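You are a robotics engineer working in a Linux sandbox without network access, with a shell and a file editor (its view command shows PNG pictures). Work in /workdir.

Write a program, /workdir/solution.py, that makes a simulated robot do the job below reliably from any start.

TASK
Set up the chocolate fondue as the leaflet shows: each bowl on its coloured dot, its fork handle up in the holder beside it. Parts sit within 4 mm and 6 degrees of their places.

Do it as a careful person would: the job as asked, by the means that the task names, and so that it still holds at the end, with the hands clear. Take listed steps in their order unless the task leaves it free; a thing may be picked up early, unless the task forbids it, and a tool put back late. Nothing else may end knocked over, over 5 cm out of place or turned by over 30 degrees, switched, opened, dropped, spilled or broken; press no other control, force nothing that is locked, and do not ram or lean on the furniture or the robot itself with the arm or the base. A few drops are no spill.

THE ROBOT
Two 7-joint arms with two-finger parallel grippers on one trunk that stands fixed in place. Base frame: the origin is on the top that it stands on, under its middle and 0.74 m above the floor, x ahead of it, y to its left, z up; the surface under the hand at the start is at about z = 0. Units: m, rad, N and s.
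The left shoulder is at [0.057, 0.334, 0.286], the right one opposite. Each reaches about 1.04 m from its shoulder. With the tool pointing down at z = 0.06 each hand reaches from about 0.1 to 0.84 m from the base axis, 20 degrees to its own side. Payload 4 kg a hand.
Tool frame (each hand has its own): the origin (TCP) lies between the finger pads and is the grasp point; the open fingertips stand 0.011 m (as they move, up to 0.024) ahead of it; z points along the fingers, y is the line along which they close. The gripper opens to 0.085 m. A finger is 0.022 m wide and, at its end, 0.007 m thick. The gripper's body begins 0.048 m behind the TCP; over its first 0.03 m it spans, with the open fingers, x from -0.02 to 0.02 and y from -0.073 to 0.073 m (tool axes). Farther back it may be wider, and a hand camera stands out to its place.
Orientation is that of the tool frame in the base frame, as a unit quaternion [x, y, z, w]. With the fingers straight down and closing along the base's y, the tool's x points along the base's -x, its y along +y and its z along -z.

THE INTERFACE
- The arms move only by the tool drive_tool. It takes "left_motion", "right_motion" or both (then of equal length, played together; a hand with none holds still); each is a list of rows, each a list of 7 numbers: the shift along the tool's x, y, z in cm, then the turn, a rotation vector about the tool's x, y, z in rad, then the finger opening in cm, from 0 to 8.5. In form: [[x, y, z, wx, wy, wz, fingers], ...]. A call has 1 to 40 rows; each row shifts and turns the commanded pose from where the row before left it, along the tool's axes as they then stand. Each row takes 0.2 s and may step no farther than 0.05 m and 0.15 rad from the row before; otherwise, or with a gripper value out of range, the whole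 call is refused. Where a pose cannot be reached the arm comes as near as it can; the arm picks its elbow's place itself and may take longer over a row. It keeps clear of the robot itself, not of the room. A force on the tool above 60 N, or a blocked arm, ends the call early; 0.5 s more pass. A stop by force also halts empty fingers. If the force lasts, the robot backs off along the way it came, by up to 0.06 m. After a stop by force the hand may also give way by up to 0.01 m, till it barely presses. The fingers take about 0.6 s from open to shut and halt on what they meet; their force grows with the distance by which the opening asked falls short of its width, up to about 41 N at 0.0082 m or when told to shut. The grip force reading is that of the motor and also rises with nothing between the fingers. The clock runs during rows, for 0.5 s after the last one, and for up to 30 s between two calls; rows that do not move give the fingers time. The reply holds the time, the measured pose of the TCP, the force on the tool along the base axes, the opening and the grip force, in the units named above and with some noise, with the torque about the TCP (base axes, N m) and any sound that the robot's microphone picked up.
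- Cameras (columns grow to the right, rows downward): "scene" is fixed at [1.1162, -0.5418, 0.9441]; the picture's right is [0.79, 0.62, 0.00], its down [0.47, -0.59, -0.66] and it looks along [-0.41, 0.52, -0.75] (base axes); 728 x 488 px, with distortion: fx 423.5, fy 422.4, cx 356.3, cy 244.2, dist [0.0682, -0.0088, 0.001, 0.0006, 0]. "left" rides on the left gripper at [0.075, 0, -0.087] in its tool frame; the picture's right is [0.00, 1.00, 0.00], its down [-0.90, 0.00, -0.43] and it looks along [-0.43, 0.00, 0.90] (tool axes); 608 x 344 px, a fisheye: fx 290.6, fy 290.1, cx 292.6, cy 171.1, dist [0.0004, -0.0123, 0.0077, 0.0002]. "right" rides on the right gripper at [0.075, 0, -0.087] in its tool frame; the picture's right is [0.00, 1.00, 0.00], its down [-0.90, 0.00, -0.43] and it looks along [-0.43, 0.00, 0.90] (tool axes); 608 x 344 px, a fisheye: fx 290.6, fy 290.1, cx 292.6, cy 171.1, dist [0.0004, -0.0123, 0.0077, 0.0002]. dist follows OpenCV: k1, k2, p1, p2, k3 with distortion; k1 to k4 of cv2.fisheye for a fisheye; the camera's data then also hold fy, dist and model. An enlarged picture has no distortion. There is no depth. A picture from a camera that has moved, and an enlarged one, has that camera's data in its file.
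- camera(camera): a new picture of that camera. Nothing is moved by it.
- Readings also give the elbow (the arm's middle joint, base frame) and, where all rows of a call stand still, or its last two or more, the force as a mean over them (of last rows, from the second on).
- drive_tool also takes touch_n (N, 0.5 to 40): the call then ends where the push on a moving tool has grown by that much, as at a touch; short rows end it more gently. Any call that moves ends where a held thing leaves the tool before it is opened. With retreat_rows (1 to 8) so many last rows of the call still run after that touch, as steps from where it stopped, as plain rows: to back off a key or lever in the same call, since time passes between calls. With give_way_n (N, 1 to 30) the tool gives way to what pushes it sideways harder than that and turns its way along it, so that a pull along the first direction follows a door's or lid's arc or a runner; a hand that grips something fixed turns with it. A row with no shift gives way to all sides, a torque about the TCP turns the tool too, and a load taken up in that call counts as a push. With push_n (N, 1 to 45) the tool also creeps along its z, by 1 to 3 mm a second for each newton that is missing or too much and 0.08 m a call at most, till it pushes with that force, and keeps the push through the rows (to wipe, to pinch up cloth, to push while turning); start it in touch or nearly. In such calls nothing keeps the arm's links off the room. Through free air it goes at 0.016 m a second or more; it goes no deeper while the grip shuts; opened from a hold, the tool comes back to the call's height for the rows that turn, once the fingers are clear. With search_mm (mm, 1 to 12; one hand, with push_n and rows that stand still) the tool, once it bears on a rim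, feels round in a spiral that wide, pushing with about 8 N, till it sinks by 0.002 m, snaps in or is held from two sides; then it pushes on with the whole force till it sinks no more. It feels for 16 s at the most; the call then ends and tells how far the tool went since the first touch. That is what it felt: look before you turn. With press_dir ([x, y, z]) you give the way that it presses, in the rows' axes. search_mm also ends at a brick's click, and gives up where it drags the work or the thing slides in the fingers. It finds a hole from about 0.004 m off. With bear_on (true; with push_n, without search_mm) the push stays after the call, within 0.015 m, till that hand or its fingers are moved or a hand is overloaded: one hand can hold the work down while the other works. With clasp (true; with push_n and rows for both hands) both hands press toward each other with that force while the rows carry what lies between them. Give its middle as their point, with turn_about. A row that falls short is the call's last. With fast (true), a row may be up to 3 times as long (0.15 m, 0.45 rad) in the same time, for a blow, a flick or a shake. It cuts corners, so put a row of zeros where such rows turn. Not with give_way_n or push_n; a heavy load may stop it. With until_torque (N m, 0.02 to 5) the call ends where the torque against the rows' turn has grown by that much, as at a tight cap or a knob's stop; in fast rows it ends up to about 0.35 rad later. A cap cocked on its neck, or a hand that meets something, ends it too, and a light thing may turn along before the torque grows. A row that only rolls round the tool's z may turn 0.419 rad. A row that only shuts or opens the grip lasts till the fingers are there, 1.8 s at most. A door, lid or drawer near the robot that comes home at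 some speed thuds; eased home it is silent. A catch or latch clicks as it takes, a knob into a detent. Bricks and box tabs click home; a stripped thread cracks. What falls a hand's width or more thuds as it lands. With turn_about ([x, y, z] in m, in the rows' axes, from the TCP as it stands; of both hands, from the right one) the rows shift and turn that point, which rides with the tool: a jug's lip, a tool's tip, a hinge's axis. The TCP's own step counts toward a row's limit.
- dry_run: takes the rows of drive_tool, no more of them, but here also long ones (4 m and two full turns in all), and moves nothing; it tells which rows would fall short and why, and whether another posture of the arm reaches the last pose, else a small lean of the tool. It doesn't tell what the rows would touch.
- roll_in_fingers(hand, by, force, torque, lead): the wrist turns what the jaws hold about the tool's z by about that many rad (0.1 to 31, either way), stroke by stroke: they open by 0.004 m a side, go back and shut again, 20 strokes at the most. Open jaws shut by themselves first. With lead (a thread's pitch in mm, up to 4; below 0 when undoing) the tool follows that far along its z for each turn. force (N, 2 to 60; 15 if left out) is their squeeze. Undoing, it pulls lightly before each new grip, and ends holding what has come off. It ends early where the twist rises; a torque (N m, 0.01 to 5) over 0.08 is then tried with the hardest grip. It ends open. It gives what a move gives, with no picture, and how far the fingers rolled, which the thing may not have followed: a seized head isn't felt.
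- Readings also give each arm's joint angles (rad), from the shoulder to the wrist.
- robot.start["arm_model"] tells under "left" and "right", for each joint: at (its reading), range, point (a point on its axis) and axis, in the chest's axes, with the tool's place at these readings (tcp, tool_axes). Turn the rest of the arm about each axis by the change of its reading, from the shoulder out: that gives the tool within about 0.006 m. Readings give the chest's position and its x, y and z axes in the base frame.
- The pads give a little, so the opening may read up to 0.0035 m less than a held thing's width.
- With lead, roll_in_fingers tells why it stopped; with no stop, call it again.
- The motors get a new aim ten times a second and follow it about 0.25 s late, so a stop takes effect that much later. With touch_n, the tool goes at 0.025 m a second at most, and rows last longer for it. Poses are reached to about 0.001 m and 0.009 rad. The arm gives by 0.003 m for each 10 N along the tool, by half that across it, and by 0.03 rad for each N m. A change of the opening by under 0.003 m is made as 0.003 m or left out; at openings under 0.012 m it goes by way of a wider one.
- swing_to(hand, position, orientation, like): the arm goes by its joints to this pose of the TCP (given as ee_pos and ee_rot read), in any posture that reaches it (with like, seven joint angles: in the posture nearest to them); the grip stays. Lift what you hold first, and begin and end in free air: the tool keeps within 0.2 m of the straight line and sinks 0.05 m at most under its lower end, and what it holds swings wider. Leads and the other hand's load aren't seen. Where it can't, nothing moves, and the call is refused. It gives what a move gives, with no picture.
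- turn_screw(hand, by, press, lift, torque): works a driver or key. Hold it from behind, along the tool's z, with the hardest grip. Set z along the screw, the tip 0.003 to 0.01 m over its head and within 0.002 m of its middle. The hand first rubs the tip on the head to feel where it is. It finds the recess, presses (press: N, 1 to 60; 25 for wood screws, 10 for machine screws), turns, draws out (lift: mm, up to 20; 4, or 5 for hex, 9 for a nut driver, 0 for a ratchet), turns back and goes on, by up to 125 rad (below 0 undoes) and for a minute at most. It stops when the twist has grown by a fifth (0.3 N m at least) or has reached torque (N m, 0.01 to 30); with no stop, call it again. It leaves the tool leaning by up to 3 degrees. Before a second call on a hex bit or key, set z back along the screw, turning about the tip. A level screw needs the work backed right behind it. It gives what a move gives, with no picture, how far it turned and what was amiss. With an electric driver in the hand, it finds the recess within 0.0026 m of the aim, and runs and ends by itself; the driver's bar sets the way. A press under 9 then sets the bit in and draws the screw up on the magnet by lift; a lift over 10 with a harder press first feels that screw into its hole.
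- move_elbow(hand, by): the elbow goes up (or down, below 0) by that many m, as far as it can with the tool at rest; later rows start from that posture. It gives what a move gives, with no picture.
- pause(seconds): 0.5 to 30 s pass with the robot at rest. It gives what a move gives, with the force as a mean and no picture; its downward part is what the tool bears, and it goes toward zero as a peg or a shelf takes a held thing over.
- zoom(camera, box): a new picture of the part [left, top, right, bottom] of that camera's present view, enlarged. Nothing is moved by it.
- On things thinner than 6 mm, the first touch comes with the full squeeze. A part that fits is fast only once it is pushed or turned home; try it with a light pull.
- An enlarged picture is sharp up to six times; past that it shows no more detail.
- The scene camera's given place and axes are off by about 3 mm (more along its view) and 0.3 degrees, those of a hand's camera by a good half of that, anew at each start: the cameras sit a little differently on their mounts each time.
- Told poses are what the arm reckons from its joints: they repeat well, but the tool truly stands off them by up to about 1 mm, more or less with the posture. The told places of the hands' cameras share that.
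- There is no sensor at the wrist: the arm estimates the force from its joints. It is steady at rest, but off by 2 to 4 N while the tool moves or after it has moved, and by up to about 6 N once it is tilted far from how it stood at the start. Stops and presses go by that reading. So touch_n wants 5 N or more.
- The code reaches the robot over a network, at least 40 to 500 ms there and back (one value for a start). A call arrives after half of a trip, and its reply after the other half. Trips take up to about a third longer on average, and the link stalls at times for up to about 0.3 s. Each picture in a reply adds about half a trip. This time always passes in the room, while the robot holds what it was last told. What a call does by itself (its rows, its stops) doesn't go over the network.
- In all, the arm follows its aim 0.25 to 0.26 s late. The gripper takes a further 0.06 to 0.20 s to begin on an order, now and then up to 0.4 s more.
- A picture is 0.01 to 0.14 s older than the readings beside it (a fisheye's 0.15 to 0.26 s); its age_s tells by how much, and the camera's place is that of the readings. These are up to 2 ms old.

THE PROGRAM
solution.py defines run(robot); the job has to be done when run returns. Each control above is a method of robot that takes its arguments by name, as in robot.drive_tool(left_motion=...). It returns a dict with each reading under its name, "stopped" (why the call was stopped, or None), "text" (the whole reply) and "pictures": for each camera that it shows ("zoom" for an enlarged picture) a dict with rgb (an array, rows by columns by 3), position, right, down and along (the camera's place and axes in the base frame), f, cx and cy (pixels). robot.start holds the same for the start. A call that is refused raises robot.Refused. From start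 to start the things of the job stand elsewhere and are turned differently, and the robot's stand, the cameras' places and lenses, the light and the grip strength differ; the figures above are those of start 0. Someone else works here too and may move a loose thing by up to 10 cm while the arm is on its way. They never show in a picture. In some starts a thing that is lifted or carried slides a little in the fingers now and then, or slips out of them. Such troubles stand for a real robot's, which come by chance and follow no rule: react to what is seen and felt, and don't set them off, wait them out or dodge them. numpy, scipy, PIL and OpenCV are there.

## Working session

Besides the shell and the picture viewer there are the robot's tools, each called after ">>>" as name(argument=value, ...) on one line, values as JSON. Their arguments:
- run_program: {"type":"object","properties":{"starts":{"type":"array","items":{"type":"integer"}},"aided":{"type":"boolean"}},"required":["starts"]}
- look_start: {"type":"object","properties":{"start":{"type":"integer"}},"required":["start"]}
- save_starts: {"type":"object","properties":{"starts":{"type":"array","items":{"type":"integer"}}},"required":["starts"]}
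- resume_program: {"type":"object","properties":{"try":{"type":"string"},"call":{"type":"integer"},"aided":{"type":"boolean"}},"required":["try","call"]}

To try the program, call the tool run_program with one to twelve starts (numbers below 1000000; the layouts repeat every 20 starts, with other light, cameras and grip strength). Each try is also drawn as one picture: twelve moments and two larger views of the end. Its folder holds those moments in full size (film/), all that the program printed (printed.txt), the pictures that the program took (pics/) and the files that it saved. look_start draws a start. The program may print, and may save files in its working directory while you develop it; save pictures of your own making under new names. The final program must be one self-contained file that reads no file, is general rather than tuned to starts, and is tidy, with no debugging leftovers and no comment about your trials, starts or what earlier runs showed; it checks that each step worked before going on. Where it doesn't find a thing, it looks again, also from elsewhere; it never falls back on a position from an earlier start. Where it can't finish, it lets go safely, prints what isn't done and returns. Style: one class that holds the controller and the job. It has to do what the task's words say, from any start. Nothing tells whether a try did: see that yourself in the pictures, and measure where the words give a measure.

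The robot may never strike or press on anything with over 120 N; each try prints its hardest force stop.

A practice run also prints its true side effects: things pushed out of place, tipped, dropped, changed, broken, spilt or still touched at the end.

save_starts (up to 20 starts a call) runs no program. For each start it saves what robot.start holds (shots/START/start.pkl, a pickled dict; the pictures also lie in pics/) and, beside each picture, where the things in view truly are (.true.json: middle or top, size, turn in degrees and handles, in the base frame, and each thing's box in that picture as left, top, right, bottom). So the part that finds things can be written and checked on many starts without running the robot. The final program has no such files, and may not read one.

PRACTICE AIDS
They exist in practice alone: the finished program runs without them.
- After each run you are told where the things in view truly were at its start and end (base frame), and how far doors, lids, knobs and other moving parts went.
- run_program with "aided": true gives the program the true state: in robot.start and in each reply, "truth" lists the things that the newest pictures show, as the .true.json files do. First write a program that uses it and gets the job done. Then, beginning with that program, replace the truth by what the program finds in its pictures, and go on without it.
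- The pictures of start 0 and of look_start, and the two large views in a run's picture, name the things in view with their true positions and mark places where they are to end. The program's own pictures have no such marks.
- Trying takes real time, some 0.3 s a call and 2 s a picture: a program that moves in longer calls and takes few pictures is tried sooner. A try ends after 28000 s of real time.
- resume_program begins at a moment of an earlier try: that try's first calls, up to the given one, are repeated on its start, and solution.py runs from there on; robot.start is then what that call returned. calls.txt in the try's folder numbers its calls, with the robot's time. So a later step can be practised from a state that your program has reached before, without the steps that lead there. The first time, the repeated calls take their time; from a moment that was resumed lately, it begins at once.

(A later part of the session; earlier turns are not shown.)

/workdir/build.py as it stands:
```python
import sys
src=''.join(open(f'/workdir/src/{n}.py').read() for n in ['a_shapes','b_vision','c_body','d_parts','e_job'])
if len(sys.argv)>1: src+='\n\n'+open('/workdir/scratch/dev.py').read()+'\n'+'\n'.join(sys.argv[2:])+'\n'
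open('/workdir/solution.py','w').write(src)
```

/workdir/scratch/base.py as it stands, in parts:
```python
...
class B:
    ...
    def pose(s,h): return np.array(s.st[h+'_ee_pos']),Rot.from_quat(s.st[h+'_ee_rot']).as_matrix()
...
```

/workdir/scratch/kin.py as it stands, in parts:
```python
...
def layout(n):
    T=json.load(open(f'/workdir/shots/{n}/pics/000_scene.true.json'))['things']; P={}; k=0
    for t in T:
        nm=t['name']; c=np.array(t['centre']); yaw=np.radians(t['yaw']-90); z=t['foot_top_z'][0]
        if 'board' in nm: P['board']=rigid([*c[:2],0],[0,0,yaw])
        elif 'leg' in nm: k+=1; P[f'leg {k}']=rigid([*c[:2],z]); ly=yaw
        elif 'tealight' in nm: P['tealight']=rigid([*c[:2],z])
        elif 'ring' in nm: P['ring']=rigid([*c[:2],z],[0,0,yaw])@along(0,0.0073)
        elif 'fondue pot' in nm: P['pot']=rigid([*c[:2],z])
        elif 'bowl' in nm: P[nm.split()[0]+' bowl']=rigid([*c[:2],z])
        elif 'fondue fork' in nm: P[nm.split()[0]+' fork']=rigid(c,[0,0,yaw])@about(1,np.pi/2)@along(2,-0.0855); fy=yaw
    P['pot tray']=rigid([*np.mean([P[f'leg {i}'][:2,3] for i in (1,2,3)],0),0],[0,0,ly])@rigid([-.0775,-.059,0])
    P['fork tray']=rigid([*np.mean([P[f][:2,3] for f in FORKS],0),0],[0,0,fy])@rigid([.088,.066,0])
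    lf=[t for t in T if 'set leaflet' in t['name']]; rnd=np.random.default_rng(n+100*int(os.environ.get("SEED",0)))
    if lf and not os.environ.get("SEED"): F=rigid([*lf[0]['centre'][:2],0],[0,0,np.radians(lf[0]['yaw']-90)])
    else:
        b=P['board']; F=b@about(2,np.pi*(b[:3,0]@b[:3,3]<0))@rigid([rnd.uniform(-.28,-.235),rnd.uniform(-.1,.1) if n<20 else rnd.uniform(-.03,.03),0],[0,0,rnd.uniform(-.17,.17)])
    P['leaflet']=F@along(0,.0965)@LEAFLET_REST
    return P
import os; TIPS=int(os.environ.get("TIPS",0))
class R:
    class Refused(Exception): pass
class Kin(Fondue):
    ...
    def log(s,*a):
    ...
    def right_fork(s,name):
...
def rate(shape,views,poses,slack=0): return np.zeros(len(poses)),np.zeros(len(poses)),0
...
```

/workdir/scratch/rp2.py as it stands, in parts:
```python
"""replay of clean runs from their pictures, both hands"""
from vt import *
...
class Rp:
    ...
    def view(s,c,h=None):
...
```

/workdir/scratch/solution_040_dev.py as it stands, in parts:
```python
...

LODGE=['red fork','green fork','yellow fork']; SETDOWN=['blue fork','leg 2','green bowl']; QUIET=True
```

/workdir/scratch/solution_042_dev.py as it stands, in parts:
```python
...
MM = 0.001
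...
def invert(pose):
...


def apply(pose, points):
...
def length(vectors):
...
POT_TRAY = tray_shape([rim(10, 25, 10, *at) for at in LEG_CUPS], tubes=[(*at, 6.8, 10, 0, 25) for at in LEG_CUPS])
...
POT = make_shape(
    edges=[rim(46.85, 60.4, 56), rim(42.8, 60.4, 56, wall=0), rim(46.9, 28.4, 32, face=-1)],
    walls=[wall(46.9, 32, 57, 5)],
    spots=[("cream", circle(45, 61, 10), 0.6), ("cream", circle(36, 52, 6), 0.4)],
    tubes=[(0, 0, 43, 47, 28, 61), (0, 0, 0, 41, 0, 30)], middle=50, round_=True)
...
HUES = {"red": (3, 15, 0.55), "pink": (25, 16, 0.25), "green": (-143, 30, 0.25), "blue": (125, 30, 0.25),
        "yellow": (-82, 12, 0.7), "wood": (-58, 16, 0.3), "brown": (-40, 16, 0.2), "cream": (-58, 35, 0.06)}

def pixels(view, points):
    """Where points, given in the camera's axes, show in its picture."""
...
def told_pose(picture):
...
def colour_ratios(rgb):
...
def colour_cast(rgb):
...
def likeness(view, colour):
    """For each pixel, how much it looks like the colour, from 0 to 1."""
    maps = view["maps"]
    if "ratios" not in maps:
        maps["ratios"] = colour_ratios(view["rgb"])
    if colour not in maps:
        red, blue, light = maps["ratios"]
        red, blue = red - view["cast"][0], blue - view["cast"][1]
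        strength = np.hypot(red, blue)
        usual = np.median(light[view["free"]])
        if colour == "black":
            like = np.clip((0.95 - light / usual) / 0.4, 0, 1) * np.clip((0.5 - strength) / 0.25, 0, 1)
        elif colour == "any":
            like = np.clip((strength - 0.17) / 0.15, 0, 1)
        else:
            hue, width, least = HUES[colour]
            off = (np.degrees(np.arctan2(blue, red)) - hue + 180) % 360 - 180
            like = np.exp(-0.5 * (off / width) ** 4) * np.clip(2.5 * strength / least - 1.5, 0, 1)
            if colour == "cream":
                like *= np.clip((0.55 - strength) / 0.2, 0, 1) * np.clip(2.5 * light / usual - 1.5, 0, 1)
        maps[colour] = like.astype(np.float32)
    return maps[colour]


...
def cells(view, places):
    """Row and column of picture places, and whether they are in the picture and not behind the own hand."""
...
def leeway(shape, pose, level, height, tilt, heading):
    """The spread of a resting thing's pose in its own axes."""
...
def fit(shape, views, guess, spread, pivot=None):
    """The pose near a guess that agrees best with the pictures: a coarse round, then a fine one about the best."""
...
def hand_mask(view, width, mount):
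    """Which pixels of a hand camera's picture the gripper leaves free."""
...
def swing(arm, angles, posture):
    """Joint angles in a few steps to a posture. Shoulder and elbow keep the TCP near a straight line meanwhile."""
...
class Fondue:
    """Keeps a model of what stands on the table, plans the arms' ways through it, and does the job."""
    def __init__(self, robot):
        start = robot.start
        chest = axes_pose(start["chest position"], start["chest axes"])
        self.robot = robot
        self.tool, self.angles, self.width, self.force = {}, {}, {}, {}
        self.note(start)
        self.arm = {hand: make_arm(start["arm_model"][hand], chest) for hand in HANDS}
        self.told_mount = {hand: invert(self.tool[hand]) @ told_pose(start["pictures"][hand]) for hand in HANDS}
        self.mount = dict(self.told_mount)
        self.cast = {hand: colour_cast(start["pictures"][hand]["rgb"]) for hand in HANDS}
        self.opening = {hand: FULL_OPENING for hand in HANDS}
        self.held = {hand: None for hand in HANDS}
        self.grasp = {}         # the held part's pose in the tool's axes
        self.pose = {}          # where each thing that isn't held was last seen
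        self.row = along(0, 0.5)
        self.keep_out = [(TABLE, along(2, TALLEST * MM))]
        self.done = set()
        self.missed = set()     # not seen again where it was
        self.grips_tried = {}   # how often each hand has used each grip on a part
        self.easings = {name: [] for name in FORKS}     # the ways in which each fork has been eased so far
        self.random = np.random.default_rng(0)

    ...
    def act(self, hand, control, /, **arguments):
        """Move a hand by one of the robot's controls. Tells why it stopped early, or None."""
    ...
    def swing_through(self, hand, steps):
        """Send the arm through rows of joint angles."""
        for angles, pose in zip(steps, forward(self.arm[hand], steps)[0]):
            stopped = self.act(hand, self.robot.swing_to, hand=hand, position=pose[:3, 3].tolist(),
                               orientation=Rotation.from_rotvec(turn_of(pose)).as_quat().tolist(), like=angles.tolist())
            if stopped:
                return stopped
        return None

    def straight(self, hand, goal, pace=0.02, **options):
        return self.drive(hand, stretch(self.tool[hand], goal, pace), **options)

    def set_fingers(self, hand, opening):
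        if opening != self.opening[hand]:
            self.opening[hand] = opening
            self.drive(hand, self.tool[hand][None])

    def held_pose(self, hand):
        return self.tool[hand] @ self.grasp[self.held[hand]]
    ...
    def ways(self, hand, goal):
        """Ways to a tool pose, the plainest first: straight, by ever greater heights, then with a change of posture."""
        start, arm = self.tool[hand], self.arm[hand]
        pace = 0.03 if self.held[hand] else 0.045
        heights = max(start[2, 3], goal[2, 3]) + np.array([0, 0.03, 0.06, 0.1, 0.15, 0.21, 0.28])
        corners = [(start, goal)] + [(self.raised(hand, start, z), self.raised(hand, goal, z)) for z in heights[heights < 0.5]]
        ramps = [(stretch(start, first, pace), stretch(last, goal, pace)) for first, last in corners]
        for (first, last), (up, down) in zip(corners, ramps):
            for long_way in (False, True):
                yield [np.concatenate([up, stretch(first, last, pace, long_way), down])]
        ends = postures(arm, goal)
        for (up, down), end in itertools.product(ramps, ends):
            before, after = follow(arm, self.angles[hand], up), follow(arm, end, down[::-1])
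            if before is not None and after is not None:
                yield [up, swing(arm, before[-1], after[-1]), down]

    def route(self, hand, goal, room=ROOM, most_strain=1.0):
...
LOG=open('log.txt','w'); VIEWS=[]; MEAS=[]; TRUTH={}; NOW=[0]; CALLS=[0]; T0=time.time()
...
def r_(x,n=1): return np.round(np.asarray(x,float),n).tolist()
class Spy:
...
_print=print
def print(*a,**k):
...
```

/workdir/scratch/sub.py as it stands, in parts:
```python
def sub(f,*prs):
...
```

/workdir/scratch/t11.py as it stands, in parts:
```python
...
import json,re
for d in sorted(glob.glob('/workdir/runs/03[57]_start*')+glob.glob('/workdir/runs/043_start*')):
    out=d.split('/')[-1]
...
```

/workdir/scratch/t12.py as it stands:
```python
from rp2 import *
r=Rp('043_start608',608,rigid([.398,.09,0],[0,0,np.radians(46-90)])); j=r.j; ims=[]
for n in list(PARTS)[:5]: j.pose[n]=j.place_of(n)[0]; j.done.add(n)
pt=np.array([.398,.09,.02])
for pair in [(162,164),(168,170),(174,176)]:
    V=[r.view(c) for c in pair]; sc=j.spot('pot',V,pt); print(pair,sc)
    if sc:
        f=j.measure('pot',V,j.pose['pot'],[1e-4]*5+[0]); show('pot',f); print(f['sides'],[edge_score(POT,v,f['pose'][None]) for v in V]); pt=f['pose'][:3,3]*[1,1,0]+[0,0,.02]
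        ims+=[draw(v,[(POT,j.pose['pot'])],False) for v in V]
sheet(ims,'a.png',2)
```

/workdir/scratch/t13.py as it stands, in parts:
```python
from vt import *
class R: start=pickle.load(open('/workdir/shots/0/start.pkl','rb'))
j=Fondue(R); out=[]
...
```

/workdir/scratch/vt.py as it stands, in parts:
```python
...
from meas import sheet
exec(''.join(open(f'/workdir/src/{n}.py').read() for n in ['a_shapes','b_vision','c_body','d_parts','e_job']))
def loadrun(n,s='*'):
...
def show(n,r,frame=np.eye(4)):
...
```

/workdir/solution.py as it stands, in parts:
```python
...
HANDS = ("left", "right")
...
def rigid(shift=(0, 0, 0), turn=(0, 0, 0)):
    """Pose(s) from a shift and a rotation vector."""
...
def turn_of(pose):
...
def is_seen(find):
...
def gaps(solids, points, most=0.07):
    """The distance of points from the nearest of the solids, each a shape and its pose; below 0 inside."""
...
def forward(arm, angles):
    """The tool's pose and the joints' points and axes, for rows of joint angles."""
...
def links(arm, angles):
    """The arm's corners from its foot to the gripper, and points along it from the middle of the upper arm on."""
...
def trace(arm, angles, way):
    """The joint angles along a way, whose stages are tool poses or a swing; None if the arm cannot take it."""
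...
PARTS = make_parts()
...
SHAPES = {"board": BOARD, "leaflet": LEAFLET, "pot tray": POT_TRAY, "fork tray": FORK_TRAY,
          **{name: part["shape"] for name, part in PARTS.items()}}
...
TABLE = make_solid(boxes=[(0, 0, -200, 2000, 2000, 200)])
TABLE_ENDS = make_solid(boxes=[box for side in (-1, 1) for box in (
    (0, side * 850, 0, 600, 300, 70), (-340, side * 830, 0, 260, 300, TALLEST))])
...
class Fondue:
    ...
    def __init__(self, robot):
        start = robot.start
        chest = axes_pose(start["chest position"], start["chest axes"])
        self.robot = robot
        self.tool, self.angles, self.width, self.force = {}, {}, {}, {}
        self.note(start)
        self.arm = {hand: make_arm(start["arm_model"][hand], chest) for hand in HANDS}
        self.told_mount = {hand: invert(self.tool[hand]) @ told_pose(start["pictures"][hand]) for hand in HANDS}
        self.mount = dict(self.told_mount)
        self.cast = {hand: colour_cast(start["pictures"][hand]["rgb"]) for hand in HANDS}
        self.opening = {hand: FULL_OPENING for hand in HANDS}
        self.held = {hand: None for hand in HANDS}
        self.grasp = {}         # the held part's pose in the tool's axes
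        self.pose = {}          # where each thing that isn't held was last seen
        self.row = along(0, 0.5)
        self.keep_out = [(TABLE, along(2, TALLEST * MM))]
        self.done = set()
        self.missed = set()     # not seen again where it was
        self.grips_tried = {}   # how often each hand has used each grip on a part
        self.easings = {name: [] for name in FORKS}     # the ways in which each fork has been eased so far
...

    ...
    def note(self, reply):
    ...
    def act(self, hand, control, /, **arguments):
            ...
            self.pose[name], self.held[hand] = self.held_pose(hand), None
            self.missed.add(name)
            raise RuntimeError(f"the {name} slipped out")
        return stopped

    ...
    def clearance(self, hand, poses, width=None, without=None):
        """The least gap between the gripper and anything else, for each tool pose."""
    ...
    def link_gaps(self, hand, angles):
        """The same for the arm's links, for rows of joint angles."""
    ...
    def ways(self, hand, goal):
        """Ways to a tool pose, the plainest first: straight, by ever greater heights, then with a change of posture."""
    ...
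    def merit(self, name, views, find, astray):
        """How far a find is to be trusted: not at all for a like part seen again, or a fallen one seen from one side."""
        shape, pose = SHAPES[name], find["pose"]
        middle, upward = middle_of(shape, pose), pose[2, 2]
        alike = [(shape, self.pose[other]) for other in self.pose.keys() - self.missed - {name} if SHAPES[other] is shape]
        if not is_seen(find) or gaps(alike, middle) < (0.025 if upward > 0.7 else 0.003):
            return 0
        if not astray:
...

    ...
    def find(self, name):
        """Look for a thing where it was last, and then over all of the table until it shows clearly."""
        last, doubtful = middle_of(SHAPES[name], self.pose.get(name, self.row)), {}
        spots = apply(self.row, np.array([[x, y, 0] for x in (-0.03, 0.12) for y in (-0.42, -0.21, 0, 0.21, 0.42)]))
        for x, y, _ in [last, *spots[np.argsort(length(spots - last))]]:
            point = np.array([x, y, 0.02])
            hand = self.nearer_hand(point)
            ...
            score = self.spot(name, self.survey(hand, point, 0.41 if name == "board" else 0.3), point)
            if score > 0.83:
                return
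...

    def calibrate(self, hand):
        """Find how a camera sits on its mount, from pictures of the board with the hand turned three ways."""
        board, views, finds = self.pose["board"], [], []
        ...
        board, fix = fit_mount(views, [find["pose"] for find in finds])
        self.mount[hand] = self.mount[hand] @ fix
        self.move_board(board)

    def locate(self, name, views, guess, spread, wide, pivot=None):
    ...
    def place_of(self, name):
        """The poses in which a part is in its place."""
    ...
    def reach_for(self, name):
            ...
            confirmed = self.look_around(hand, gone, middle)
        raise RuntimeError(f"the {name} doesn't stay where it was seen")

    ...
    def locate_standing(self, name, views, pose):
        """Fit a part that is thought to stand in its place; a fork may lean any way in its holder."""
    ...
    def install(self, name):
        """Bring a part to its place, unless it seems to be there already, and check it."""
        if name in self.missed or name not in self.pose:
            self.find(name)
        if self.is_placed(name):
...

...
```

```bash
cd /workdir/scratch; cat > t15.py <<'E'
import os,json
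src=open('kin.py').read(); exec(src[:src.index('class R:')]); import glob
def load(f):
    p=json.load(open(f[:-3]+'json')); p['rgb']=np.ascontiguousarray(cv2.imread(f)[...,::-1])
    v=dict(p,pose=told_pose(p),maps={},blur=1.0 if 'zoom' in f else .7); v['free']=hand_mask(v,.085,MOUNT); return v
class R: start=pickle.load(open('/workdir/shots/0/start.pkl','rb'))
MOUNT=Fondue(R).mount['right']; OUT=[]
def sample(v,pts):
    r,c,ok=cells(v,pixels(v,apply(invert(v['pose']),pts))); return np.stack(colour_ratios(v['rgb']),-1)[r[ok],c[ok]]
for d in sorted(glob.glob('/workdir/runs/03[01457]_start*')+glob.glob('/workdir/runs/043_start*')):
    n=int(d.split('start')[-1])%20; n={3:23,8:28}.get(n,n); P=layout(n)
    fs=sorted(glob.glob(d+'/pics/*.png'),key=lambda f:int(f.split('/')[-1].split('_')[0])); z=[i for i,f in enumerate(fs) if 'zoom' in f]
    if len(z)<6: continue
    V=[load(f) for f in fs[z[5]+1:z[5]+3]]; Z=[load(fs[i]) for i in z[3:6]]
    c0=np.array(colour_cast(cv2.imread(d+'/pics/000_right.png')[...,::-1]))
    ring=np.array([(x,y,0) for x in (-120,120) for y in range(-140,141,20)])*MM
    cT=np.median(np.vstack([sample(v,apply(P['board'],ring)) for v in Z]),0)[:2]
    cZ=np.median([colour_cast(v['rgb']) for v in Z],0)
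    around=np.array([(x,y,0) for x in (-150,140) for y in range(-120,121,20)])*MM
    g=np.median(np.vstack([sample(v,apply(P['pot tray'],around)) for v in V]),0)
    for v in V: v['cast']=c0
    f=fit(POT,V,P['pot'],leeway(POT,P['pot'],.006,.003,.02,.02))
    pr=[]
    for c in (c0,cT,cZ):
        for v in V: v['cast']=c; v['maps'].pop('cream',None)
        pr.append(rate(POT,V,f['pose'][None])[1][0])
    rimv=np.median(np.vstack([sample(v,apply(f['pose'],POT['spots'][0][1])) for v in V]),0); inn=np.median(np.vstack([sample(v,apply(f['pose'],POT['spots'][1][1])) for v in V]),0)
    wood=np.median(np.vstack([sample(v,apply(P['pot tray'],POT_TRAY['spots'][0][1])) for v in V]),0)
    q=lambda a:'%3.0f %3.0f'%tuple(100*np.array(a[:2]))
    print(d.split('start')[-1].rjust(3),'table',q(g),'| start',q(c0-g[:2]),'ring',q(cT-g[:2]),'zoom',q(cZ-g[:2]),'| rim',q(rimv-g),'%.1f'%(rimv[2]/g[2]),'in',q(inn-g),'wood',q(wood-g),'| e%.2f'%f['edge'],np.round(pr,2))
E
python3 t15.py
```

```text
201 table  -2   1 | start  -0   0 ring  -1   0 zoom  -1   1 | rim   5  -7 1.3 in   7 -11 wood  20 -30 | e0.89 [0.92 0.93 0.95]
206 table   6  -9 | start   0   0 ring   0  -0 zoom   0  -0 | rim   6  -6 1.4 in   7 -10 wood  21 -31 | e0.92 [0.98 0.97 0.97]
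209 table   1 -10 | start   0   0 ring   0  -0 zoom   0  -0 | rim   6  -6 1.3 in   7 -10 wood  21 -30 | e0.92 [0.98 0.98 0.98]
210 table  -1  -1 | start   0  -0 ring   0  -0 zoom   0  -0 | rim   6  -8 1.3 in   8 -12 wood  22 -31 | e0.90 [0.98 0.98 0.98]
212 table   5  -9 | start   1  -1 ring   0  -0 zoom  -0   0 | rim   6  -7 1.3 in   8 -12 wood  22 -29 | e0.89 [0.95 0.95 0.96]
213 table   4 -11 | start   1  -0 ring  -1   2 zoom  -1   1 | rim  -2  -2 1.4 in   6 -10 wood  20 -27 | e0.93 [0.47 0.59 0.56]
214 table   4 -11 | start   0  -0 ring   0  -1 zoom   0  -0 | rim   6  -7 1.5 in   7 -11 wood  21 -32 | e0.92 [0.95 0.94 0.95]
215 table   2  -9 | start  -0  -0 ring  -0  -0 zoom  -0   1 | rim   6  -5 1.3 in   7 -10 wood  20 -30 | e0.94 [0.82 0.83 0.85]
216 table   2  -7 | start   0  -0 ring   0  -0 zoom   0  -0 | rim   6  -7 1.3 in   8 -11 wood  22 -31 | e0.84 [0.91 0.91 0.91]
217 table   2  -2 | start   1  -1 ring   0  -1 zoom   0  -0 | rim   4  -6 1.4 in   7  -9 wood  20 -30 | e0.95 [0.78 0.79 0.82]
 23 table   4  -9 | start   5  -3 ring   0  -0 zoom   1  -0 | rim   5  -6 1.2 in   8 -11 wood  23 -33 | e0.85 [0.47 0.86 0.84]
 28 table   7  -9 | start   1  -0 ring  -3   5 zoom  -0   0 | rim  -1  -0 1.3 in   5  -8 wood  22 -35 | e0.84 [0.39 0.63 0.43]
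300 table   5  -8 | start   0  -0 ring   0  -1 zoom   0  -1 | rim   5  -7 1.3 in   8 -12 wood  21 -29 | e0.92 [0.95 0.95 0.95]
302 table   0  -7 | start   0  -0 ring   0  -0 zoom   0  -0 | rim   6  -7 1.4 in   7 -11 wood  21 -31 | e0.96 [1. 1. 1.]
307 table   4  -8 | start  -5   5 ring  30 -31 zoom  -1   2 | rim nan nan nan in nan nan wood  23 -30 | e0.00 [0. 0. 0.]
311 table   2  -8 | start  -1   1 ring  -1   0 zoom  -0  -0 | rim   2  -4 1.2 in   6 -10 wood  19 -28 | e0.90 [0.73 0.71 0.65]
318 table   1 -11 | start   0  -1 ring   0  -1 zoom   1  -1 | rim   6  -8 1.3 in   7 -12 wood  21 -31 | e0.85 [0.92 0.91 0.91]
319 table   2  -7 | start   1  -1 ring   0  -0 zoom   0  -0 | rim   5  -6 1.4 in   7 -11 wood  19 -27 | e0.86 [0.89 0.92 0.91]
 43 table   3  -9 | start   5  -3 ring   0   0 zoom   0   0 | rim   5  -6 1.3 in   7 -11 wood  23 -33 | e0.85 [0.44 0.9  0.9 ]
 48 table   2  -5 | start   6  -3 ring  -0   0 zoom   0  -0 | rim   5  -6 1.3 in   7 -11 wood  23 -34 | e0.92 [0.38 0.9  0.89]
  1 table   3  -5 | start  -0   0 ring  -0   0 zoom  -0   1 | rim   5  -6 1.3 in   7 -11 wood  21 -27 | e0.89 [0.93 0.94 0.96]
 10 table   7  -7 | start   0   0 ring  -0   0 zoom  -0   0 | rim   5  -7 1.4 in   7 -11 wood  21 -31 | e0.91 [0.94 0.95 0.95]
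 12 table nan nan | start nan nan ring nan nan zoom nan nan | rim nan nan nan in nan nan wood nan nan | e0.00 [0. 0. 0.]
 13 table nan nan | start nan nan ring nan nan zoom nan nan | rim nan nan nan in nan nan wood nan nan | e0.00 [0. 0. 0.]
 17 table   5  -8 | start   0  -0 ring   0  -0 zoom   0  -0 | rim   6  -7 1.4 in   7 -11 wood  21 -30 | e0.96 [0.98 0.99 0.99]
  2 table   9 -12 | start  -0  -0 ring   0  -0 zoom   0  -0 | rim   5  -7 1.4 in   7 -12 wood  21 -31 | e0.94 [0.94 0.93 0.92]
 28 table  -7  -2 | start  15  -7 ring  37 -21 zoom  15  -5 | rim nan nan nan in nan nan wood   8   4 | e0.00 [0. 0. 0.]
  5 table   3 -11 | start   0  -0 ring   0  -1 zoom   1  -0 | rim   6  -7 1.3 in   7 -11 wood  21 -30 | e0.93 [0.96 0.96 0.96]
400 table   7 -13 | start  -1  -0 ring  -0  -1 zoom  -0  -1 | rim   5  -6 1.3 in   7 -12 wood  20 -28 | e0.83 [0.93 0.89 0.9 ]
401 table nan nan | start nan nan ring nan nan zoom nan nan | rim nan nan nan in nan nan wood nan nan | e0.00 [0. 0. 0.]
402 table   1  -4 | start   0  -0 ring  -0  -0 zoom   0  -0 | rim   4  -7 1.3 in   7 -10 wood  21 -32 | e0.88 [0.91 0.92 0.91]
404 table   1  -7 | start   0  -0 ring   1  -1 zoom   0  -0 | rim   5  -6 1.4 in   7 -12 wood  21 -28 | e0.89 [0.88 0.87 0.88]
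405 table  -1  -1 | start   1  -0 ring   0   0 zoom   0  -0 | rim   7  -8 1.3 in   7 -11 wood  21 -29 | e0.89 [0.99 0.99 0.99]
406 table  -0  -0 | start   0  -0 ring  -0  -1 zoom   0  -1 | rim   6  -7 1.4 in   7 -10 wood  20 -31 | e0.87 [0.98 0.97 0.98]
407 table   2  -8 | start   1  -1 ring   2  -2 zoom   2  -2 | rim   3  -4 1.3 in   8 -12 wood  21 -31 | e0.92 [0.5  0.38 0.42]
409 table   3  -6 | start   0  -1 ring  -0   0 zoom  -0  -0 | rim   6  -7 1.3 in   8 -11 wood  21 -29 | e0.92 [0.96 0.97 0.97]
412 table  -5  -6 | start   0  -1 ring   1  -1 zoom   1  -1 | rim   6  -6 1.4 in   7 -12 wood  21 -33 | e0.96 [0.95 0.94 0.95]
414 table   5  -7 | start   0  -1 ring   0   0 zoom  -1   2 | rim   4  -6 1.4 in   8 -10 wood  20 -31 | e0.94 [0.83 0.89 0.94]
500 table   5 -13 | start   0  -0 ring   0  -0 zoom   0  -1 | rim   2  -7 1.3 in   8 -11 wood  19 -29 | e0.91 [0.81 0.82 0.8 ]
503 table   5 -13 | start   6  -3 ring   0  -0 zoom   1  -0 | rim   5  -5 1.4 in   8 -11 wood  24 -36 | e0.88 [0.47 0.86 0.83]
504 table   3  -4 | start   0   0 ring   0  -0 zoom   0  -0 | rim   3  -6 1.3 in   7 -10 wood  21 -28 | e0.91 [0.86 0.82 0.83]
508 table   2  -0 | start   5  -3 ring  -1   1 zoom  -0   1 | rim   2  -4 1.3 in   7 -10 wood  21 -33 | e0.87 [0.31 0.78 0.71]
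510 table   8 -10 | start  -0   0 ring   0   0 zoom   0  -0 | rim   4  -6 1.1 in   7 -11 wood  20 -32 | e0.89 [0.91 0.91 0.9 ]
511 table   8  -6 | start  -1  -1 ring   2  -3 zoom   2  -4 | rim   4  -7 1.4 in   6 -11 wood  20 -28 | e0.93 [0.93 0.5  0.43]
513 table nan nan | start nan nan ring nan nan zoom nan nan | rim nan nan nan in nan nan wood nan nan | e0.00 [0. 0. 0.]
515 table  -1  -8 | start   0  -0 ring   0  -0 zoom   0  -0 | rim   6  -6 1.3 in   7 -12 wood  20 -29 | e0.88 [0.98 0.98 0.98]
516 table   7 -13 | start   0  -0 ring   0   0 zoom   0  -0 | rim   0  -0 1.3 in   6 -10 wood  20 -33 | e0.85 [0.44 0.44 0.44]
517 table   4  -7 | start   0   0 ring   0  -0 zoom   0   1 | rim   6  -7 1.4 in   7 -10 wood  21 -31 | e0.91 [0.9  0.89 0.93]
518 table   0  -3 | start   0  -1 ring  -0  -1 zoom   0  -1 | rim   6  -6 1.4 in   8 -10 wood  21 -27 | e0.92 [0.93 0.92 0.92]
519 table   4  -5 | start   1  -0 ring  -0   1 zoom  -0   0 | rim   5  -6 1.5 in   7 -10 wood  20 -28 | e0.95 [0.92 0.93 0.93]
600 table  -1  -6 | start   0  -1 ring  -0  -1 zoom   0  -1 | rim   6  -8 1.3 in   8 -11 wood  20 -30 | e0.83 [0.95 0.95 0.94]
601 table   2 -13 | start  -0   0 ring   0  -2 zoom  -1   0 | rim   4  -5 1.3 in   7 -11 wood  20 -31 | e0.89 [0.8  0.66 0.86]
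602 table   4  -8 | start   0  -1 ring   0  -2 zoom   0  -1 | rim   5  -7 1.4 in   7 -13 wood  20 -31 | e0.93 [0.91 0.87 0.9 ]
603 table   7 -14 | start   5  -2 ring   0  -0 zoom   1  -0 | rim   4  -4 1.3 in   8 -11 wood  23 -35 | e0.92 [0.47 0.83 0.82]
605 table   5 -10 | start   0   0 ring   0   1 zoom   0   1 | rim   2  -2 1.3 in   8 -12 wood  21 -31 | e0.87 [0.6  0.6  0.61]
606 table   6  -9 | start   1  -1 ring   1  -2 zoom   1  -1 | rim   6  -8 1.3 in   8 -12 wood  21 -33 | e0.94 [0.97 0.96 0.98]
607 table   6 -11 | start  -1   1 ring  -1   1 zoom  -0   0 | rim   5  -6 1.2 in   6 -10 wood  21 -31 | e0.91 [0.91 0.91 0.9 ]
608 table   5  -5 | start   5  -4 ring   0  -0 zoom   0  -0 | rim   4  -5 1.3 in   7 -10 wood  23 -33 | e0.88 [0.28 0.87 0.87]
609 table  -2  -5 | start   0  -0 ring   0  -0 zoom   0  -1 | rim   6  -8 1.4 in   7 -11 wood  21 -27 | e0.81 [0.99 0.99 0.99]
612 table   2  -6 | start   0  -0 ring   0  -0 zoom   0  -1 | rim   6  -8 1.3 in   7 -10 wood  20 -29 | e0.91 [0.98 0.98 0.98]
614 table  13 -17 | start   0  -0 ring   0   0 zoom   0  -0 | rim   5  -6 1.4 in   7 -11 wood  21 -32 | e0.91 [0.99 0.99 0.99]
615 table  -2  -7 | start   0  -0 ring   0  -0 zoom   0  -1 | rim   4  -8 1.3 in   7 -11 wood  20 -29 | e0.85 [0.89 0.9  0.87]
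numpy/_core/fromnumeric.py:3860: RuntimeWarning: Mean of empty slice.
  return _methods._mean(a, axis=axis, dtype=dtype,
numpy/_core/_methods.py:136: RuntimeWarning: invalid value encountered in divide
  ret = um.true_divide(
```

```bash
cd /workdir/scratch; cat sub.py; python3 - <<'E'
from sub import *
sub('b_vision','''"brown": (-40, 16, 0.2), "cream": (-58, 35, 0.06)}''','''"brown": (-40, 16, 0.2)}''',
'''        elif colour == "any":''','''        elif colour == "cream":
            like = np.clip(2.5 * light / usual - 1.5, 0, 1) * np.clip(2.3 - np.hypot(red - 0.08, blue + 0.11) / 0.07, 0, 1)
        elif colour == "any":''',
'''            if colour == "cream":
                like *= np.clip((0.55 - strength) / 0.2, 0, 1) * np.clip(2.5 * light / usual - 1.5, 0, 1)
''','')
E
cat > t16.py <<'E'
from vt import *
import os,collections; G=collections.defaultdict(list)
for d in sorted(glob.glob('/workdir/runs/0[234]*_start*')):
    if not os.path.exists(d+'/dev.pkl'): continue
    D=pickle.load(open(d+'/dev.pkl','rb')); V={}; best={}
    for i,m in enumerate(D['meas']):
        r=m['result']
        if m['name']=='pot' and r['edge']>.52:
            k=tuple(m['views']),r['edge']>.69
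            if k not in best or r['edge']>best[k]['result']['edge']: best[k]=m
    for (ks,good),m in best.items():
        r=m['result']
        for k in ks:
            if k not in V:
                v=dict(D['views'][k]); v['rgb']=cv2.imdecode(v['rgb'],1); v['maps']={}; v['free']=hand_mask(v,v['width'],v['mount']); V[k]=v
        views=[V[k] for k in ks]; p=rate(POT,views,r['pose'][None])[1][0]
        G[views[0].get('model')=='fisheye',len(ks)>1,views[0]['width']<.02,good].append((r['edge'],r['paint'],p))
for k,g in sorted(G.items()): g=np.array(g); print('fish,two,held,good',k,len(g),*[np.percentile(g[:,i],[0,10,50,100]).round(2) for i in range(3)])
E
python3 t16.py; python3 t15.py 2>/dev/null | grep -v "e0.00" | sed -E 's/table.*\| e/ e/' | tr '\n' ';'; python3 t12.py
```

```text
def sub(f,*prs):
    f='/workdir/src/'+f+'.py' if '/' not in f else f
    s=open(f).read()
    for a,b in zip(prs[::2],prs[1::2]):
        assert s.count(a)==1,(s.count(a),a)
        s=s.replace(a,b)
    open(f,'w').write(s)
def between(f,a,b,new):
    f='/workdir/src/'+f+'.py'; s=open(f).read(); i=s.index(a); j=s.index(b,i+1) if b else len(s); open(f,'w').write(s[:i]+new+s[j:])
fish,two,held,good (False, False, False, np.False_) 4 [0.55 0.55 0.55 0.67] [0.74 0.74 0.77 0.8 ] [0.74 0.76 0.79 0.85]
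fish,two,held,good (False, False, False, np.True_) 174 [0.75 0.9  0.94 0.99] [0.35 0.6  0.84 1.  ] [0.49 0.77 0.88 1.  ]
fish,two,held,good (False, False, True, np.False_) 7 [0.56 0.57 0.68 0.69] [0.55 0.55 0.61 0.73] [0.61 0.63 0.72 0.79]
fish,two,held,good (False, False, True, np.True_) 57 [0.69 0.78 0.86 0.94] [0.46 0.54 0.74 0.97] [0.54 0.61 0.78 0.99]
fish,two,held,good (False, True, False, np.True_) 47 [0.78 0.86 0.91 0.95] [0.37 0.66 0.92 1.  ] [0.5  0.85 0.96 1.  ]
fish,two,held,good (True, True, False, np.False_) 18 [0.52 0.53 0.58 0.68] [0.44 0.55 0.79 0.99] [0.05 0.33 0.83 0.99]
fish,two,held,good (True, True, False, np.True_) 116 [0.69 0.89 0.93 0.97] [0.29 0.44 0.92 1.  ] [0.51 0.71 0.97 1.  ]
201  e0.89 [0.97 0.98 0.98];206  e0.92 [0.99 0.99 0.99];209  e0.92 [0.99 0.99 0.99];210  e0.90 [0.98 0.98 0.98];212  e0.90 [0.99 0.99 0.99];213  e0.93 [0.62 0.75 0.73];214  e0.92 [0.98 0.97 0.98];215  e0.94 [0.93 0.94 0.95];216  e0.84 [0.93 0.93 0.93];217  e0.95 [0.92 0.93 0.94]; 23  e0.85 [0.77 0.94 0.94]; 28  e0.84 [0.52 0.86 0.58];300  e0.91 [0.98 0.97 0.97];302  e0.96 [1. 1. 1.];311  e0.90 [0.89 0.88 0.85];318  e0.85 [0.97 0.96 0.96];319  e0.87 [0.96 0.97 0.96]; 43  e0.85 [0.75 0.97 0.97]; 48  e0.92 [0.7  0.96 0.96];  1  e0.89 [0.99 0.99 0.99]; 10  e0.91 [0.97 0.98 0.98]; 17  e0.96 [1. 1. 1.];  2  e0.94 [0.99 0.99 0.99];  5  e0.93 [0.97 0.97 0.97];400  e0.82 [0.99 0.99 0.99];402  e0.88 [0.95 0.95 0.95];404  e0.89 [0.95 0.95 0.95];405  e0.89 [0.99 0.99 0.99];406  e0.87 [0.98 0.98 0.98];407  e0.92 [0.7  0.63 0.66];409  e0.92 [0.98 0.98 0.98];412  e0.96 [0.97 0.97 0.97];414  e0.95 [0.94 0.96 0.97];500  e0.91 [0.91 0.92 0.9 ];503  e0.87 [0.73 0.98 0.97];504  e0.91 [0.9  0.89 0.89];508  e0.87 [0.47 0.94 0.92];510  e0.89 [0.94 0.94 0.94];511  e0.93 [0.96 0.88 0.86];515  e0.88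 [1. 1. 1.];516  e0.85 [0.56 0.57 0.57];517  e0.91 [0.95 0.94 0.95];518  e0.92 [0.99 0.99 0.99];519  e0.95 [0.94 0.95 0.95];600  e0.83 [0.95 0.95 0.95];601  e0.88 [0.94 0.9  0.95];602  e0.93 [0.96 0.95 0.96];603  e0.92 [0.74 0.94 0.93];605  e0.85 [0.79 0.8  0.8 ];606  e0.94 [0.98 0.98 0.98];607  e0.91 [0.95 0.95 0.95];608  e0.89 [0.57 0.97 0.97];609  e0.81 [0.99 0.99 0.99];612  e0.91 [0.99 0.99 0.99];614  e0.91 [0.99 0.99 0.99];615  e0.85 [0.96 0.97 0.96];(162, 164) 0.8666872856427518
pot [308.92 251.44  18.68] [-25.48 -12.42   0.15] e0.61 p0.71 s0.99
2 [(array([0.62238214]), array([0.60583942])), (array([0.60863187]), array([0.99275362]))]
(168, 170) 0
(174, 176) 0.8275435347739556
pot [117.37 143.02  -0.8 ] [-18.92 -18.39  -0.03] e0.57 p0.72 s0.99
2 [(array([0.33083246]), array([0.84057971])), (array([0.76954097]), array([0.99275362]))]
```

```bash
cd /workdir/scratch; python3 - <<'E'
from sub import *
sub('e_job','''        """How far a find is to be trusted: not at all for a like part seen again, or a fallen one seen from one side."""
''','''        """How far a find is to be trusted: not at all for a like part seen again, or a fallen one seen from one side.

        The pot's colour says little, so its outline has to fit all the better.
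        """
''','''        if not is_seen(find) or gaps(alike, middle) < (0.025 if upward > 0.7 else 0.003):
''','''        faint = not is_seen(find) or shape is POT and find["edge"] < 0.7
        if faint or gaps(alike, middle) < (0.025 if upward > 0.7 else 0.003):
''','''        """Look for a thing where it was last, and then over all of the table until it shows clearly."""
''','''        """Look for a thing where it was last, and then over all of the table until it shows clearly.

        After several vain tries with a part, it has to show more clearly, as something else may have been taken for it.
        """
''','''            if score > 0.83:''','''            if score > (0.83 if self.tries[name] < 4 else 1.05):''',
'''        self.grips_tried = {} ''','''        self.tries = dict.fromkeys(SHAPES, 0)
        self.grips_tried = {} ''',
'''unless it seems to be there already, and check it."""
''','''unless it seems to be there already, and check it."""
        self.tries[name] += 1
''','''        raise RuntimeError(f"the {name} doesn't stay where''','''        self.missed.add(name)
        raise RuntimeError(f"the {name} doesn't stay where''',
'''        """Find how a camera sits on its mount, from pictures of the board with the hand turned three ways."""''',
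'''        """Find a camera's seat on its mount and its colour cast, from pictures of the board with the hand turned three ways."""''',
'''        self.mount[hand] = self.mount[hand] @ fix
''','''        self.mount[hand] = self.mount[hand] @ fix
        self.cast[hand] = np.median([self.cast[hand], *(colour_cast(view["rgb"]) for view in views)], 0)
''')
E
cat > t17.py <<'E'
from rp2 import *
r=Rp('043_start612',612,rigid([.48,-.01,0])); j=r.j
for n in list(PARTS)[:10]+['red fork','green fork']: j.pose[n]=j.place_of(n)[0]; j.done.add(n)
V=[r.view(c,'right') for c in (364,371,373)]
f=j.locate_standing('blue fork',V,j.place_of('blue fork')[0]); show('blue',f); j.pose['blue fork']=f['pose']
src=open('kin.py').read(); import os; G={}; exec(src[:src.index('class R:')],G); L=G['layout'](612)
for n in ('leaflet','pot tray','fork tray','yellow fork'): j.pose[n]=L[n]
st=pickle.load(open('/workdir/shots/612/start.pkl','rb'))
for p in st['pictures'].values(): p['rgb']=p['rgb'][::40,::40].copy()
import base64
blob=base64.b64encode(pickle.dumps((st,j.pose))).decode()
open('probe.py','w').write('''
import base64
ST,POSES=pickle.loads(base64.b64decode("%s"))
def run(robot):
    spy=Spy(robot); now=robot.start; spy.start=ST; j=Fondue(spy); j.note(now); j.pose=POSES; j.row=rigid([.48,-.01,0]); j.keep_out=[(TABLE,np.eye(4)),(TABLE_ENDS,j.row)]
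    j.opening={h:min(max(j.width[h],0),.085) if j.width[h]>.003 else 0 for h in HANDS}
    for h in HANDS: log(h,r_(j.angles[h],2),r_(j.tool[h][:3,3],3),r_(j.tool[h][:3,2],2),j.width[h])
    def sw(hand,q,what,like=True):
        P=forward(j.arm[hand],q[None])[0][0]
        try:
            j.note(spy.swing_to(hand=hand,position=P[:3,3].tolist(),orientation=Rotation.from_rotvec(turn_of(P)).as_quat().tolist(),**(dict(like=q.tolist()) if like else {})))
            log('OK',what,r_(q,2),r_(j.angles[hand],2)); return True
        except robot.Refused as e: log('NO',what,r_(q,2),r_(P[:3,3],3)); return False
    def probe(hand,steps):
        q0=j.angles[hand].copy(); log('from',hand,r_(q0,2),r_(j.tool[hand][:3,3],3)); log(r_(steps,2)); log(r_(forward(j.arm[hand],trace(j.arm[hand],q0,[steps]))[0][:9,:3,3],3))
        for what,q in [('first',steps[0]),('tenth',q0+.1*(steps[0]-q0)),('half',q0+.5*(steps[0]-q0)),('3/4',q0+.75*(steps[0]-q0)),('second',steps[1]),('last',steps[-1])]:
            if sw(hand,q,what) and not sw(hand,q0,'back'): break
        path=forward(j.arm[hand],np.linspace(j.angles[hand],steps[0],9)[1:])[0]; st=invert(np.concatenate([j.tool[hand][None],path[:-1]]))@path
        log(spy.dry_run(**{hand+'_motion':np.c_[100*st[:,:3,3],turn_of(st),np.full(len(st),100*j.opening[hand])].tolist()})['text'][:1500])
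        raise KeyError
    j.swing_through=probe
    try: j.right_fork('blue fork')
    except Exception: log(traceback.format_exc()[-300:])
    LOG.close(); _print(open('log.txt').read())
'''%blob)
E
python3 t17.py && cd .. && python3 build.py dev "$(cat scratch/probe.py)" && tail -5 solution.py | cut -c1-100
```

```text
blue [554.98  62.83  18.66] [8.02 0.31 0.14] e0.79 p0.87 s0.95
        raise KeyError
    j.swing_through=probe
    try: j.right_fork('blue fork')
    except Exception: log(traceback.format_exc()[-300:])
    LOG.close(); _print(open('log.txt').read())
```

>>> resume_program(try="043_start612", call=374)

```text
start 612: the program ran to its end; ended at 778 s after 12 calls; force stops 0; side effects: none; picture: runs/045_start612/film.png
truly, at the start (base frame, m): fondue board middle [0.48, -0.01, 0.032], turned 90.0 degrees; black leg middle [0.639, -0.302, 0.049], turned 89.0 degrees; black leg middle [0.64, -0.255, 0.049], turned 89.0 degrees; black leg middle [0.641, -0.208, 0.049], turned 89.0 degrees; pink tealight middle [0.475, -0.356, 0.013], turned -41.0 degrees; pot ring middle [0.526, -0.26, 0.01], turned 89.0 degrees; fondue pot middle [0.604, -0.389, 0.036], turned 89.0 degrees; red dip bowl middle [0.571, 0.428, 0.023], turned 89.0 degrees; red fondue fork middle [0.497, 0.288, 0.023], turned 89.0 degrees; green dip bowl middle [0.526, 0.365, 0.023], turned 89.0 degrees; green fondue fork middle [0.495, 0.228, 0.023], turned 89.0 degrees; yellow dip bowl middle [0.478, 0.431, 0.023], turned 89.0 degrees; yellow fondue fork middle [0.498, 0.318, 0.023], turned 89.0 degrees; blue dip bowl middle [0.433, 0.368, 0.023], turned 89.0 degrees; blue fondue fork middle [0.496, 0.258, 0.023], turned 89.0 degrees; fork tray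 middle [0.501, 0.338, 0.012], turned 89.0 degrees
truly, at the end (base frame, m): fondue board middle [0.48, -0.01, 0.032], turned 90.0 degrees; black leg middle [0.508, -0.058, 0.062], turned 90.0 degrees; black leg middle [0.508, 0.038, 0.062], turned 89.0 degrees; black leg middle [0.425, -0.01, 0.062], turned 89.0 degrees; pink tealight middle [0.48, -0.01, 0.026], turned -40.0 degrees; pot ring middle [0.472, -0.01, 0.098], turned 90.0 degrees; fondue pot middle [0.481, -0.01, 0.105], turned 103.0 degrees; red dip bowl middle [0.52, -0.122, 0.036], turned 164.0 degrees; red fondue fork middle [0.555, -0.082, 0.104], turned -25.0 degrees; green dip bowl middle [0.439, -0.122, 0.036], turned 89.0 degrees; green fondue fork middle [0.403, -0.083, 0.104], turned -17.0 degrees; yellow dip bowl middle [0.44, 0.102, 0.036], turned 44.0 degrees; yellow fondue fork middle [0.497, 0.318, 0.023], turned 89.0 degrees; blue dip bowl middle [0.52, 0.102, 0.036], turned 88.0 degrees; blue fondue fork middle [0.556, 0.051, 0.103], turned -4.0 degrees; fork tray middle [0.5, 0.339, 0.012], turned 89.0 degrees
0 #0 left [-0.3, 1.2, -0.22, 1.43, 1.97, -1.57, -0.56] [0.562, 0.116, 0.174] [-0.12, -0.99, -0.0] 0.0
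   0.0 #0 right [-0.19, 0.15, 0.06, 1.65, -0.01, 1.34, 1.83] [0.419, -0.42, 0.319] [0.0, -0.0, -1.0] 0.0847
   0.0 #0 RIGHT_FORK blue fork
 741.6 #1    drive l 3  [562.0, 116.0, 226.0] err [-0.3, -0.3, 0.3] 0.003 w0.0 F [-4.1, 2.5, 2.0] 
 741.6 #1 from left [-0.3, 1.09, -0.23, 1.46, 1.95, -1.58, -0.63] [0.562, 0.116, 0.226]
 741.6 #1 [[-0.38, 1.15, -0.33, 2.02, 1.4, -1.5, -0.34], [-0.3, 0.99, -0.42, 2.3, 0.84, -1.41, -0.04], [-0.12, 0.77, -0.51, 2.3, 0.29, -1.32, 0.25], [0.1, 0.65, -0.6, 2.3, -0.26, -1.23, 0.55], [0.28, 0.6, -0.69, 2.3, -0.82, -1.15, 0.84], [0.33, 0.57, -0.78, 2.09, -1.37, -1.06, 1.14], [0.21, 0.56, -0.87, 1.8, -1.93, -0.97, 1.43]]
 741.6 #1 [[0.562, 0.116, 0.226], [0.56, 0.109, 0.231], [0.559, 0.105, 0.235], [0.559, 0.102, 0.237], [0.559, 0.101, 0.238], [0.559, 0.101, 0.236], [0.559, 0.103, 0.232], [0.557, 0.105, 0.226], [0.564, 0.102, 0.231]]
 741.6 #2 REFUSED swing_to it found no way there; nothing moved
 741.6 #2 NO first [-0.38, 1.15, -0.33, 2.02, 1.4, -1.5, -0.34] [0.557, 0.105, 0.226]
 742.6 #3 OK tenth [-0.31, 1.1, -0.24, 1.52, 1.89, -1.57, -0.6] [-0.32, 1.1, -0.25, 1.52, 1.9, -1.57, -0.61]
 743.5 #4 OK back [-0.3, 1.09, -0.23, 1.46, 1.95, -1.58, -0.63] [-0.3, 1.09, -0.23, 1.46, 1.95, -1.58, -0.63]
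 745.0 #5 OK half [-0.34, 1.12, -0.28, 1.74, 1.67, -1.54, -0.48] [-0.35, 1.12, -0.3, 1.74, 1.68, -1.52, -0.48]
 746.5 #6 OK back [-0.3, 1.09, -0.23, 1.46, 1.95, -1.58, -0.63] [-0.3, 1.09, -0.22, 1.46, 1.94, -1.59, -0.62]
 746.5 #7 REFUSED swing_to it found no way there; nothing moved
 746.5 #7 NO 3/4 [-0.36, 1.14, -0.3, 1.88, 1.54, -1.52, -0.41] [0.559, 0.101, 0.235]
 750.5 #8 OK second [-0.3, 0.99, -0.42, 2.3, 0.84, -1.41, -0.04] [-0.3, 0.99, -0.41, 2.3, 0.85, -1.42, -0.05]
 754.4 #9 OK back [-0.3, 1.09, -0.23, 1.46, 1.95, -1.58, -0.63] [-0.3, 1.09, -0.22, 1.46, 1.94, -1.59, -0.62]
 766.3 #10 OK last [0.21, 0.56, -0.87, 1.8, -1.93, -0.97, 1.43] [0.22, 0.55, -0.84, 1.8, -1.94, -0.96, 1.44]
 778.2 #11 OK back [-0.3, 1.09, -0.23, 1.46, 1.95, -1.58, -0.63] [-0.3, 1.09, -0.22, 1.46, 1.94, -1.6, -0.62]
 778.2 #12 every row is in reach
 778.2 #12                                 ~~~^^^^^^^^^^^^^^^
  File "solution.py", line 1123, in go
    stopped = self.swing_through(hand, stage) if is_swing(stage) else self.drive(hand, stage)
              ~~~~~~~~~~~~~~~~~~^^^^^^^^^^^^^
  File "solution.py", line 1925, in probe
    raise KeyError
KeyError
```

```bash
cd /workdir/scratch; cp solution_043.py ../solution.py; cat > t18.py <<'E'
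from vt import *
import base64,re
ST,POSES=pickle.loads(base64.b64decode(re.search(r'b64decode\("(.*?)"\)',open('probe.py').read())[1]))
class R: start=ST
j=Fondue(R); j.pose=POSES; j.row=rigid([.48,-.01,0]); j.keep_out=[(TABLE,np.eye(4)),(TABLE_ENDS,j.row)]; j.width['left']=0
q0=np.array([-0.3, 1.09, -0.23, 1.46, 1.95, -1.58, -0.63]); S=np.array([[-0.38, 1.15, -0.33, 2.02, 1.4, -1.5, -0.34], [-0.3, 0.99, -0.42, 2.3, 0.84, -1.41, -0.04], [-0.12, 0.77, -0.51, 2.3, 0.29, -1.32, 0.25]])
Q=np.vstack([q0+np.array([0,.5,.75])[:,None]*(S[0]-q0),S]); T=forward(j.arm['left'],Q)[0]
print(j.link_gaps('left',Q).round(3),j.clearance('left',T).round(3)); print(links(j.arm['left'],Q)[0][:,4].round(3),T[:,:3,2].round(2))
E
python3 t18.py
```

```text
[0.028 0.028 0.028 0.028 0.028 0.028] [0.025 0.025 0.025 0.025 0.025 0.025]
[[0.6   0.422 0.229]
 [0.521 0.402 0.181]
 [0.479 0.391 0.168]
 [0.435 0.381 0.161]
 [0.366 0.325 0.227]
 [0.361 0.252 0.299]] [[-0.12 -0.99 -0.01]
 [ 0.12 -0.97  0.19]
 [ 0.26 -0.94  0.23]
 [ 0.39 -0.89  0.22]
 [ 0.68 -0.73  0.04]
 [ 0.84 -0.54 -0.02]]
```

```bash
cd /workdir/scratch; python3 - <<'E'
from sub import *
sub('e_job','''            stopped = self.act(hand, self.robot.swing_to, hand=hand, position=pose[:3, 3].tolist(),
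                               orientation=Rotation.from_rotvec(turn_of(pose)).as_quat().tolist(), like=angles.tolist())
            if stopped:
                return stopped
        return None
''','''            try:
                stopped = self.act(hand, self.robot.swing_to, hand=hand, position=pose[:3, 3].tolist(),
                                   orientation=Rotation.from_rotvec(turn_of(pose)).as_quat().tolist(), like=angles.tolist())
            except self.robot.Refused:
                self.refused[hand].append(angles)
                raise
            if stopped:
                return stopped
        return None

    def may_swing(self, hand, steps):
        """Whether a swing keeps the wrist from hanging below the fingers, and away from postures that were refused."""
        upward = forward(self.arm[hand], steps)[0][:, 2, 2]
        return upward.max() < 0.14 and all(length(steps - angles).min() > 0.2 for angles in self.refused[hand])
''','''                yield [up, swing(arm, before[-1], after[-1]), down]
''','''                steps = swing(arm, before[-1], after[-1])
                if self.may_swing(hand, steps):
                    yield [up, steps, down]
''','''        self.random = np.random''','''        self.refused = {hand: [] for hand in HANDS}     # postures to which an arm would not swing
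        self.random = np.random''')
E
(for s in 23 28 0 1 2 4 5 6 7 9 10 11 12 13 14 15 16 17 18 19; do python3 kin4.py $s; done > k4n.txt 2>&1 &) ; tail -22 kin4.py; for s in 615 605; do echo; sed -n 30,215p ../runs/043_start$s/calls.txt | awk '$4!="drive_tool"{printf "%s:%.0f:%s ", $1,$2,substr($4,1,2)}' | cut -c1-1800; done
```

```text
"""every fork is left caught in its holder's mouth once"""
from kin import *
class K(Kin):
    failed=()
    def tip(s,name):
        P=s.place_of(name)[0]; s.true[name]=P
        if name not in s.failed:
            s.failed+=(name,); l=s.random.uniform(.2,.62); s.true[name]=P@along(2,.045)@about(2,s.random.uniform(0,6.3))@about(1,l)@along(2,-.013); s.hands+='(%.1f)'%l
def one(n):
    import io,contextlib
    k=K(n); k.random=np.random.default_rng(n); out=io.StringIO()
    for p in list(PARTS)[:10]: k.true[p]=k.true['board']@PARTS[p]['place']
    ready=k.get_ready
    def g():
        ready()
        for p in list(PARTS)[:10]: k.pose[p]=k.true[p]; k.done.add(p)
    k.get_ready=g
    with contextlib.redirect_stdout(out): k.work()
    return f"{n} {k.hands} {[l for l in out.getvalue().strip().splitlines() if 't stand in' not in l][-3:]} {[x for x in k.notes if 'strained' not in x and 'costly' not in x][:5]}"
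if __name__=='__main__':
    from multiprocessing import Pool
    for r in Pool().imap(one,[int(a) for a in sys.argv[1:]] or [23,28]+[n for n in range(20) if n not in (3,8)]): print(r,flush=True)

30:76:zo 32:80:ca 34:83:ca 36:93:zo 44:108:zo 53:122:zo 55:126:zo 57:135:zo 65:150:zo 74:165:zo 76:168:zo 78:176:zo 80:178:ca 82:182:ca 84:209:zo 92:224:zo 101:238:zo 103:242:zo 105:249:zo 113:263:zo 116:269:zo 118:270:zo 121:277:sw 122:279:sw 123:280:sw 125:281:zo 127:283:zo 134:294:zo 136:300:sw 137:302:sw 138:305:sw 139:307:sw 140:310:sw 141:313:sw 143:316:zo 146:325:zo 148:326:zo 154:336:zo 157:340:zo 159:341:zo 161:344:zo 164:347:zo 166:349:zo 169:355:sw 170:357:sw 171:359:sw 172:362:sw 173:364:sw 181:412:ca 183:415:ca 185:443:zo 193:456:zo 197:463:zo 199:466:zo 208:481:zo 210:484:zo 212:491:mo 214:495:zo 

30:67:zo 32:71:zo 34:75:ca 36:78:ca 38:87:zo 46:102:zo 55:116:zo 57:120:zo 59:125:zo 61:130:zo 69:142:zo 78:156:zo 80:159:zo 82:168:zo 90:183:zo 99:197:zo 101:202:zo 103:211:zo 111:225:zo 120:242:zo 122:245:zo 124:253:zo 132:268:zo 141:287:zo 143:290:zo 145:294:zo 153:309:zo 162:324:zo 164:328:zo 166:335:zo 174:350:zo 183:366:zo 185:372:zo 187:377:mo 189:381:zo 197:399:zo 206:412:zo 208:416:zo 210:424:zo 
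```

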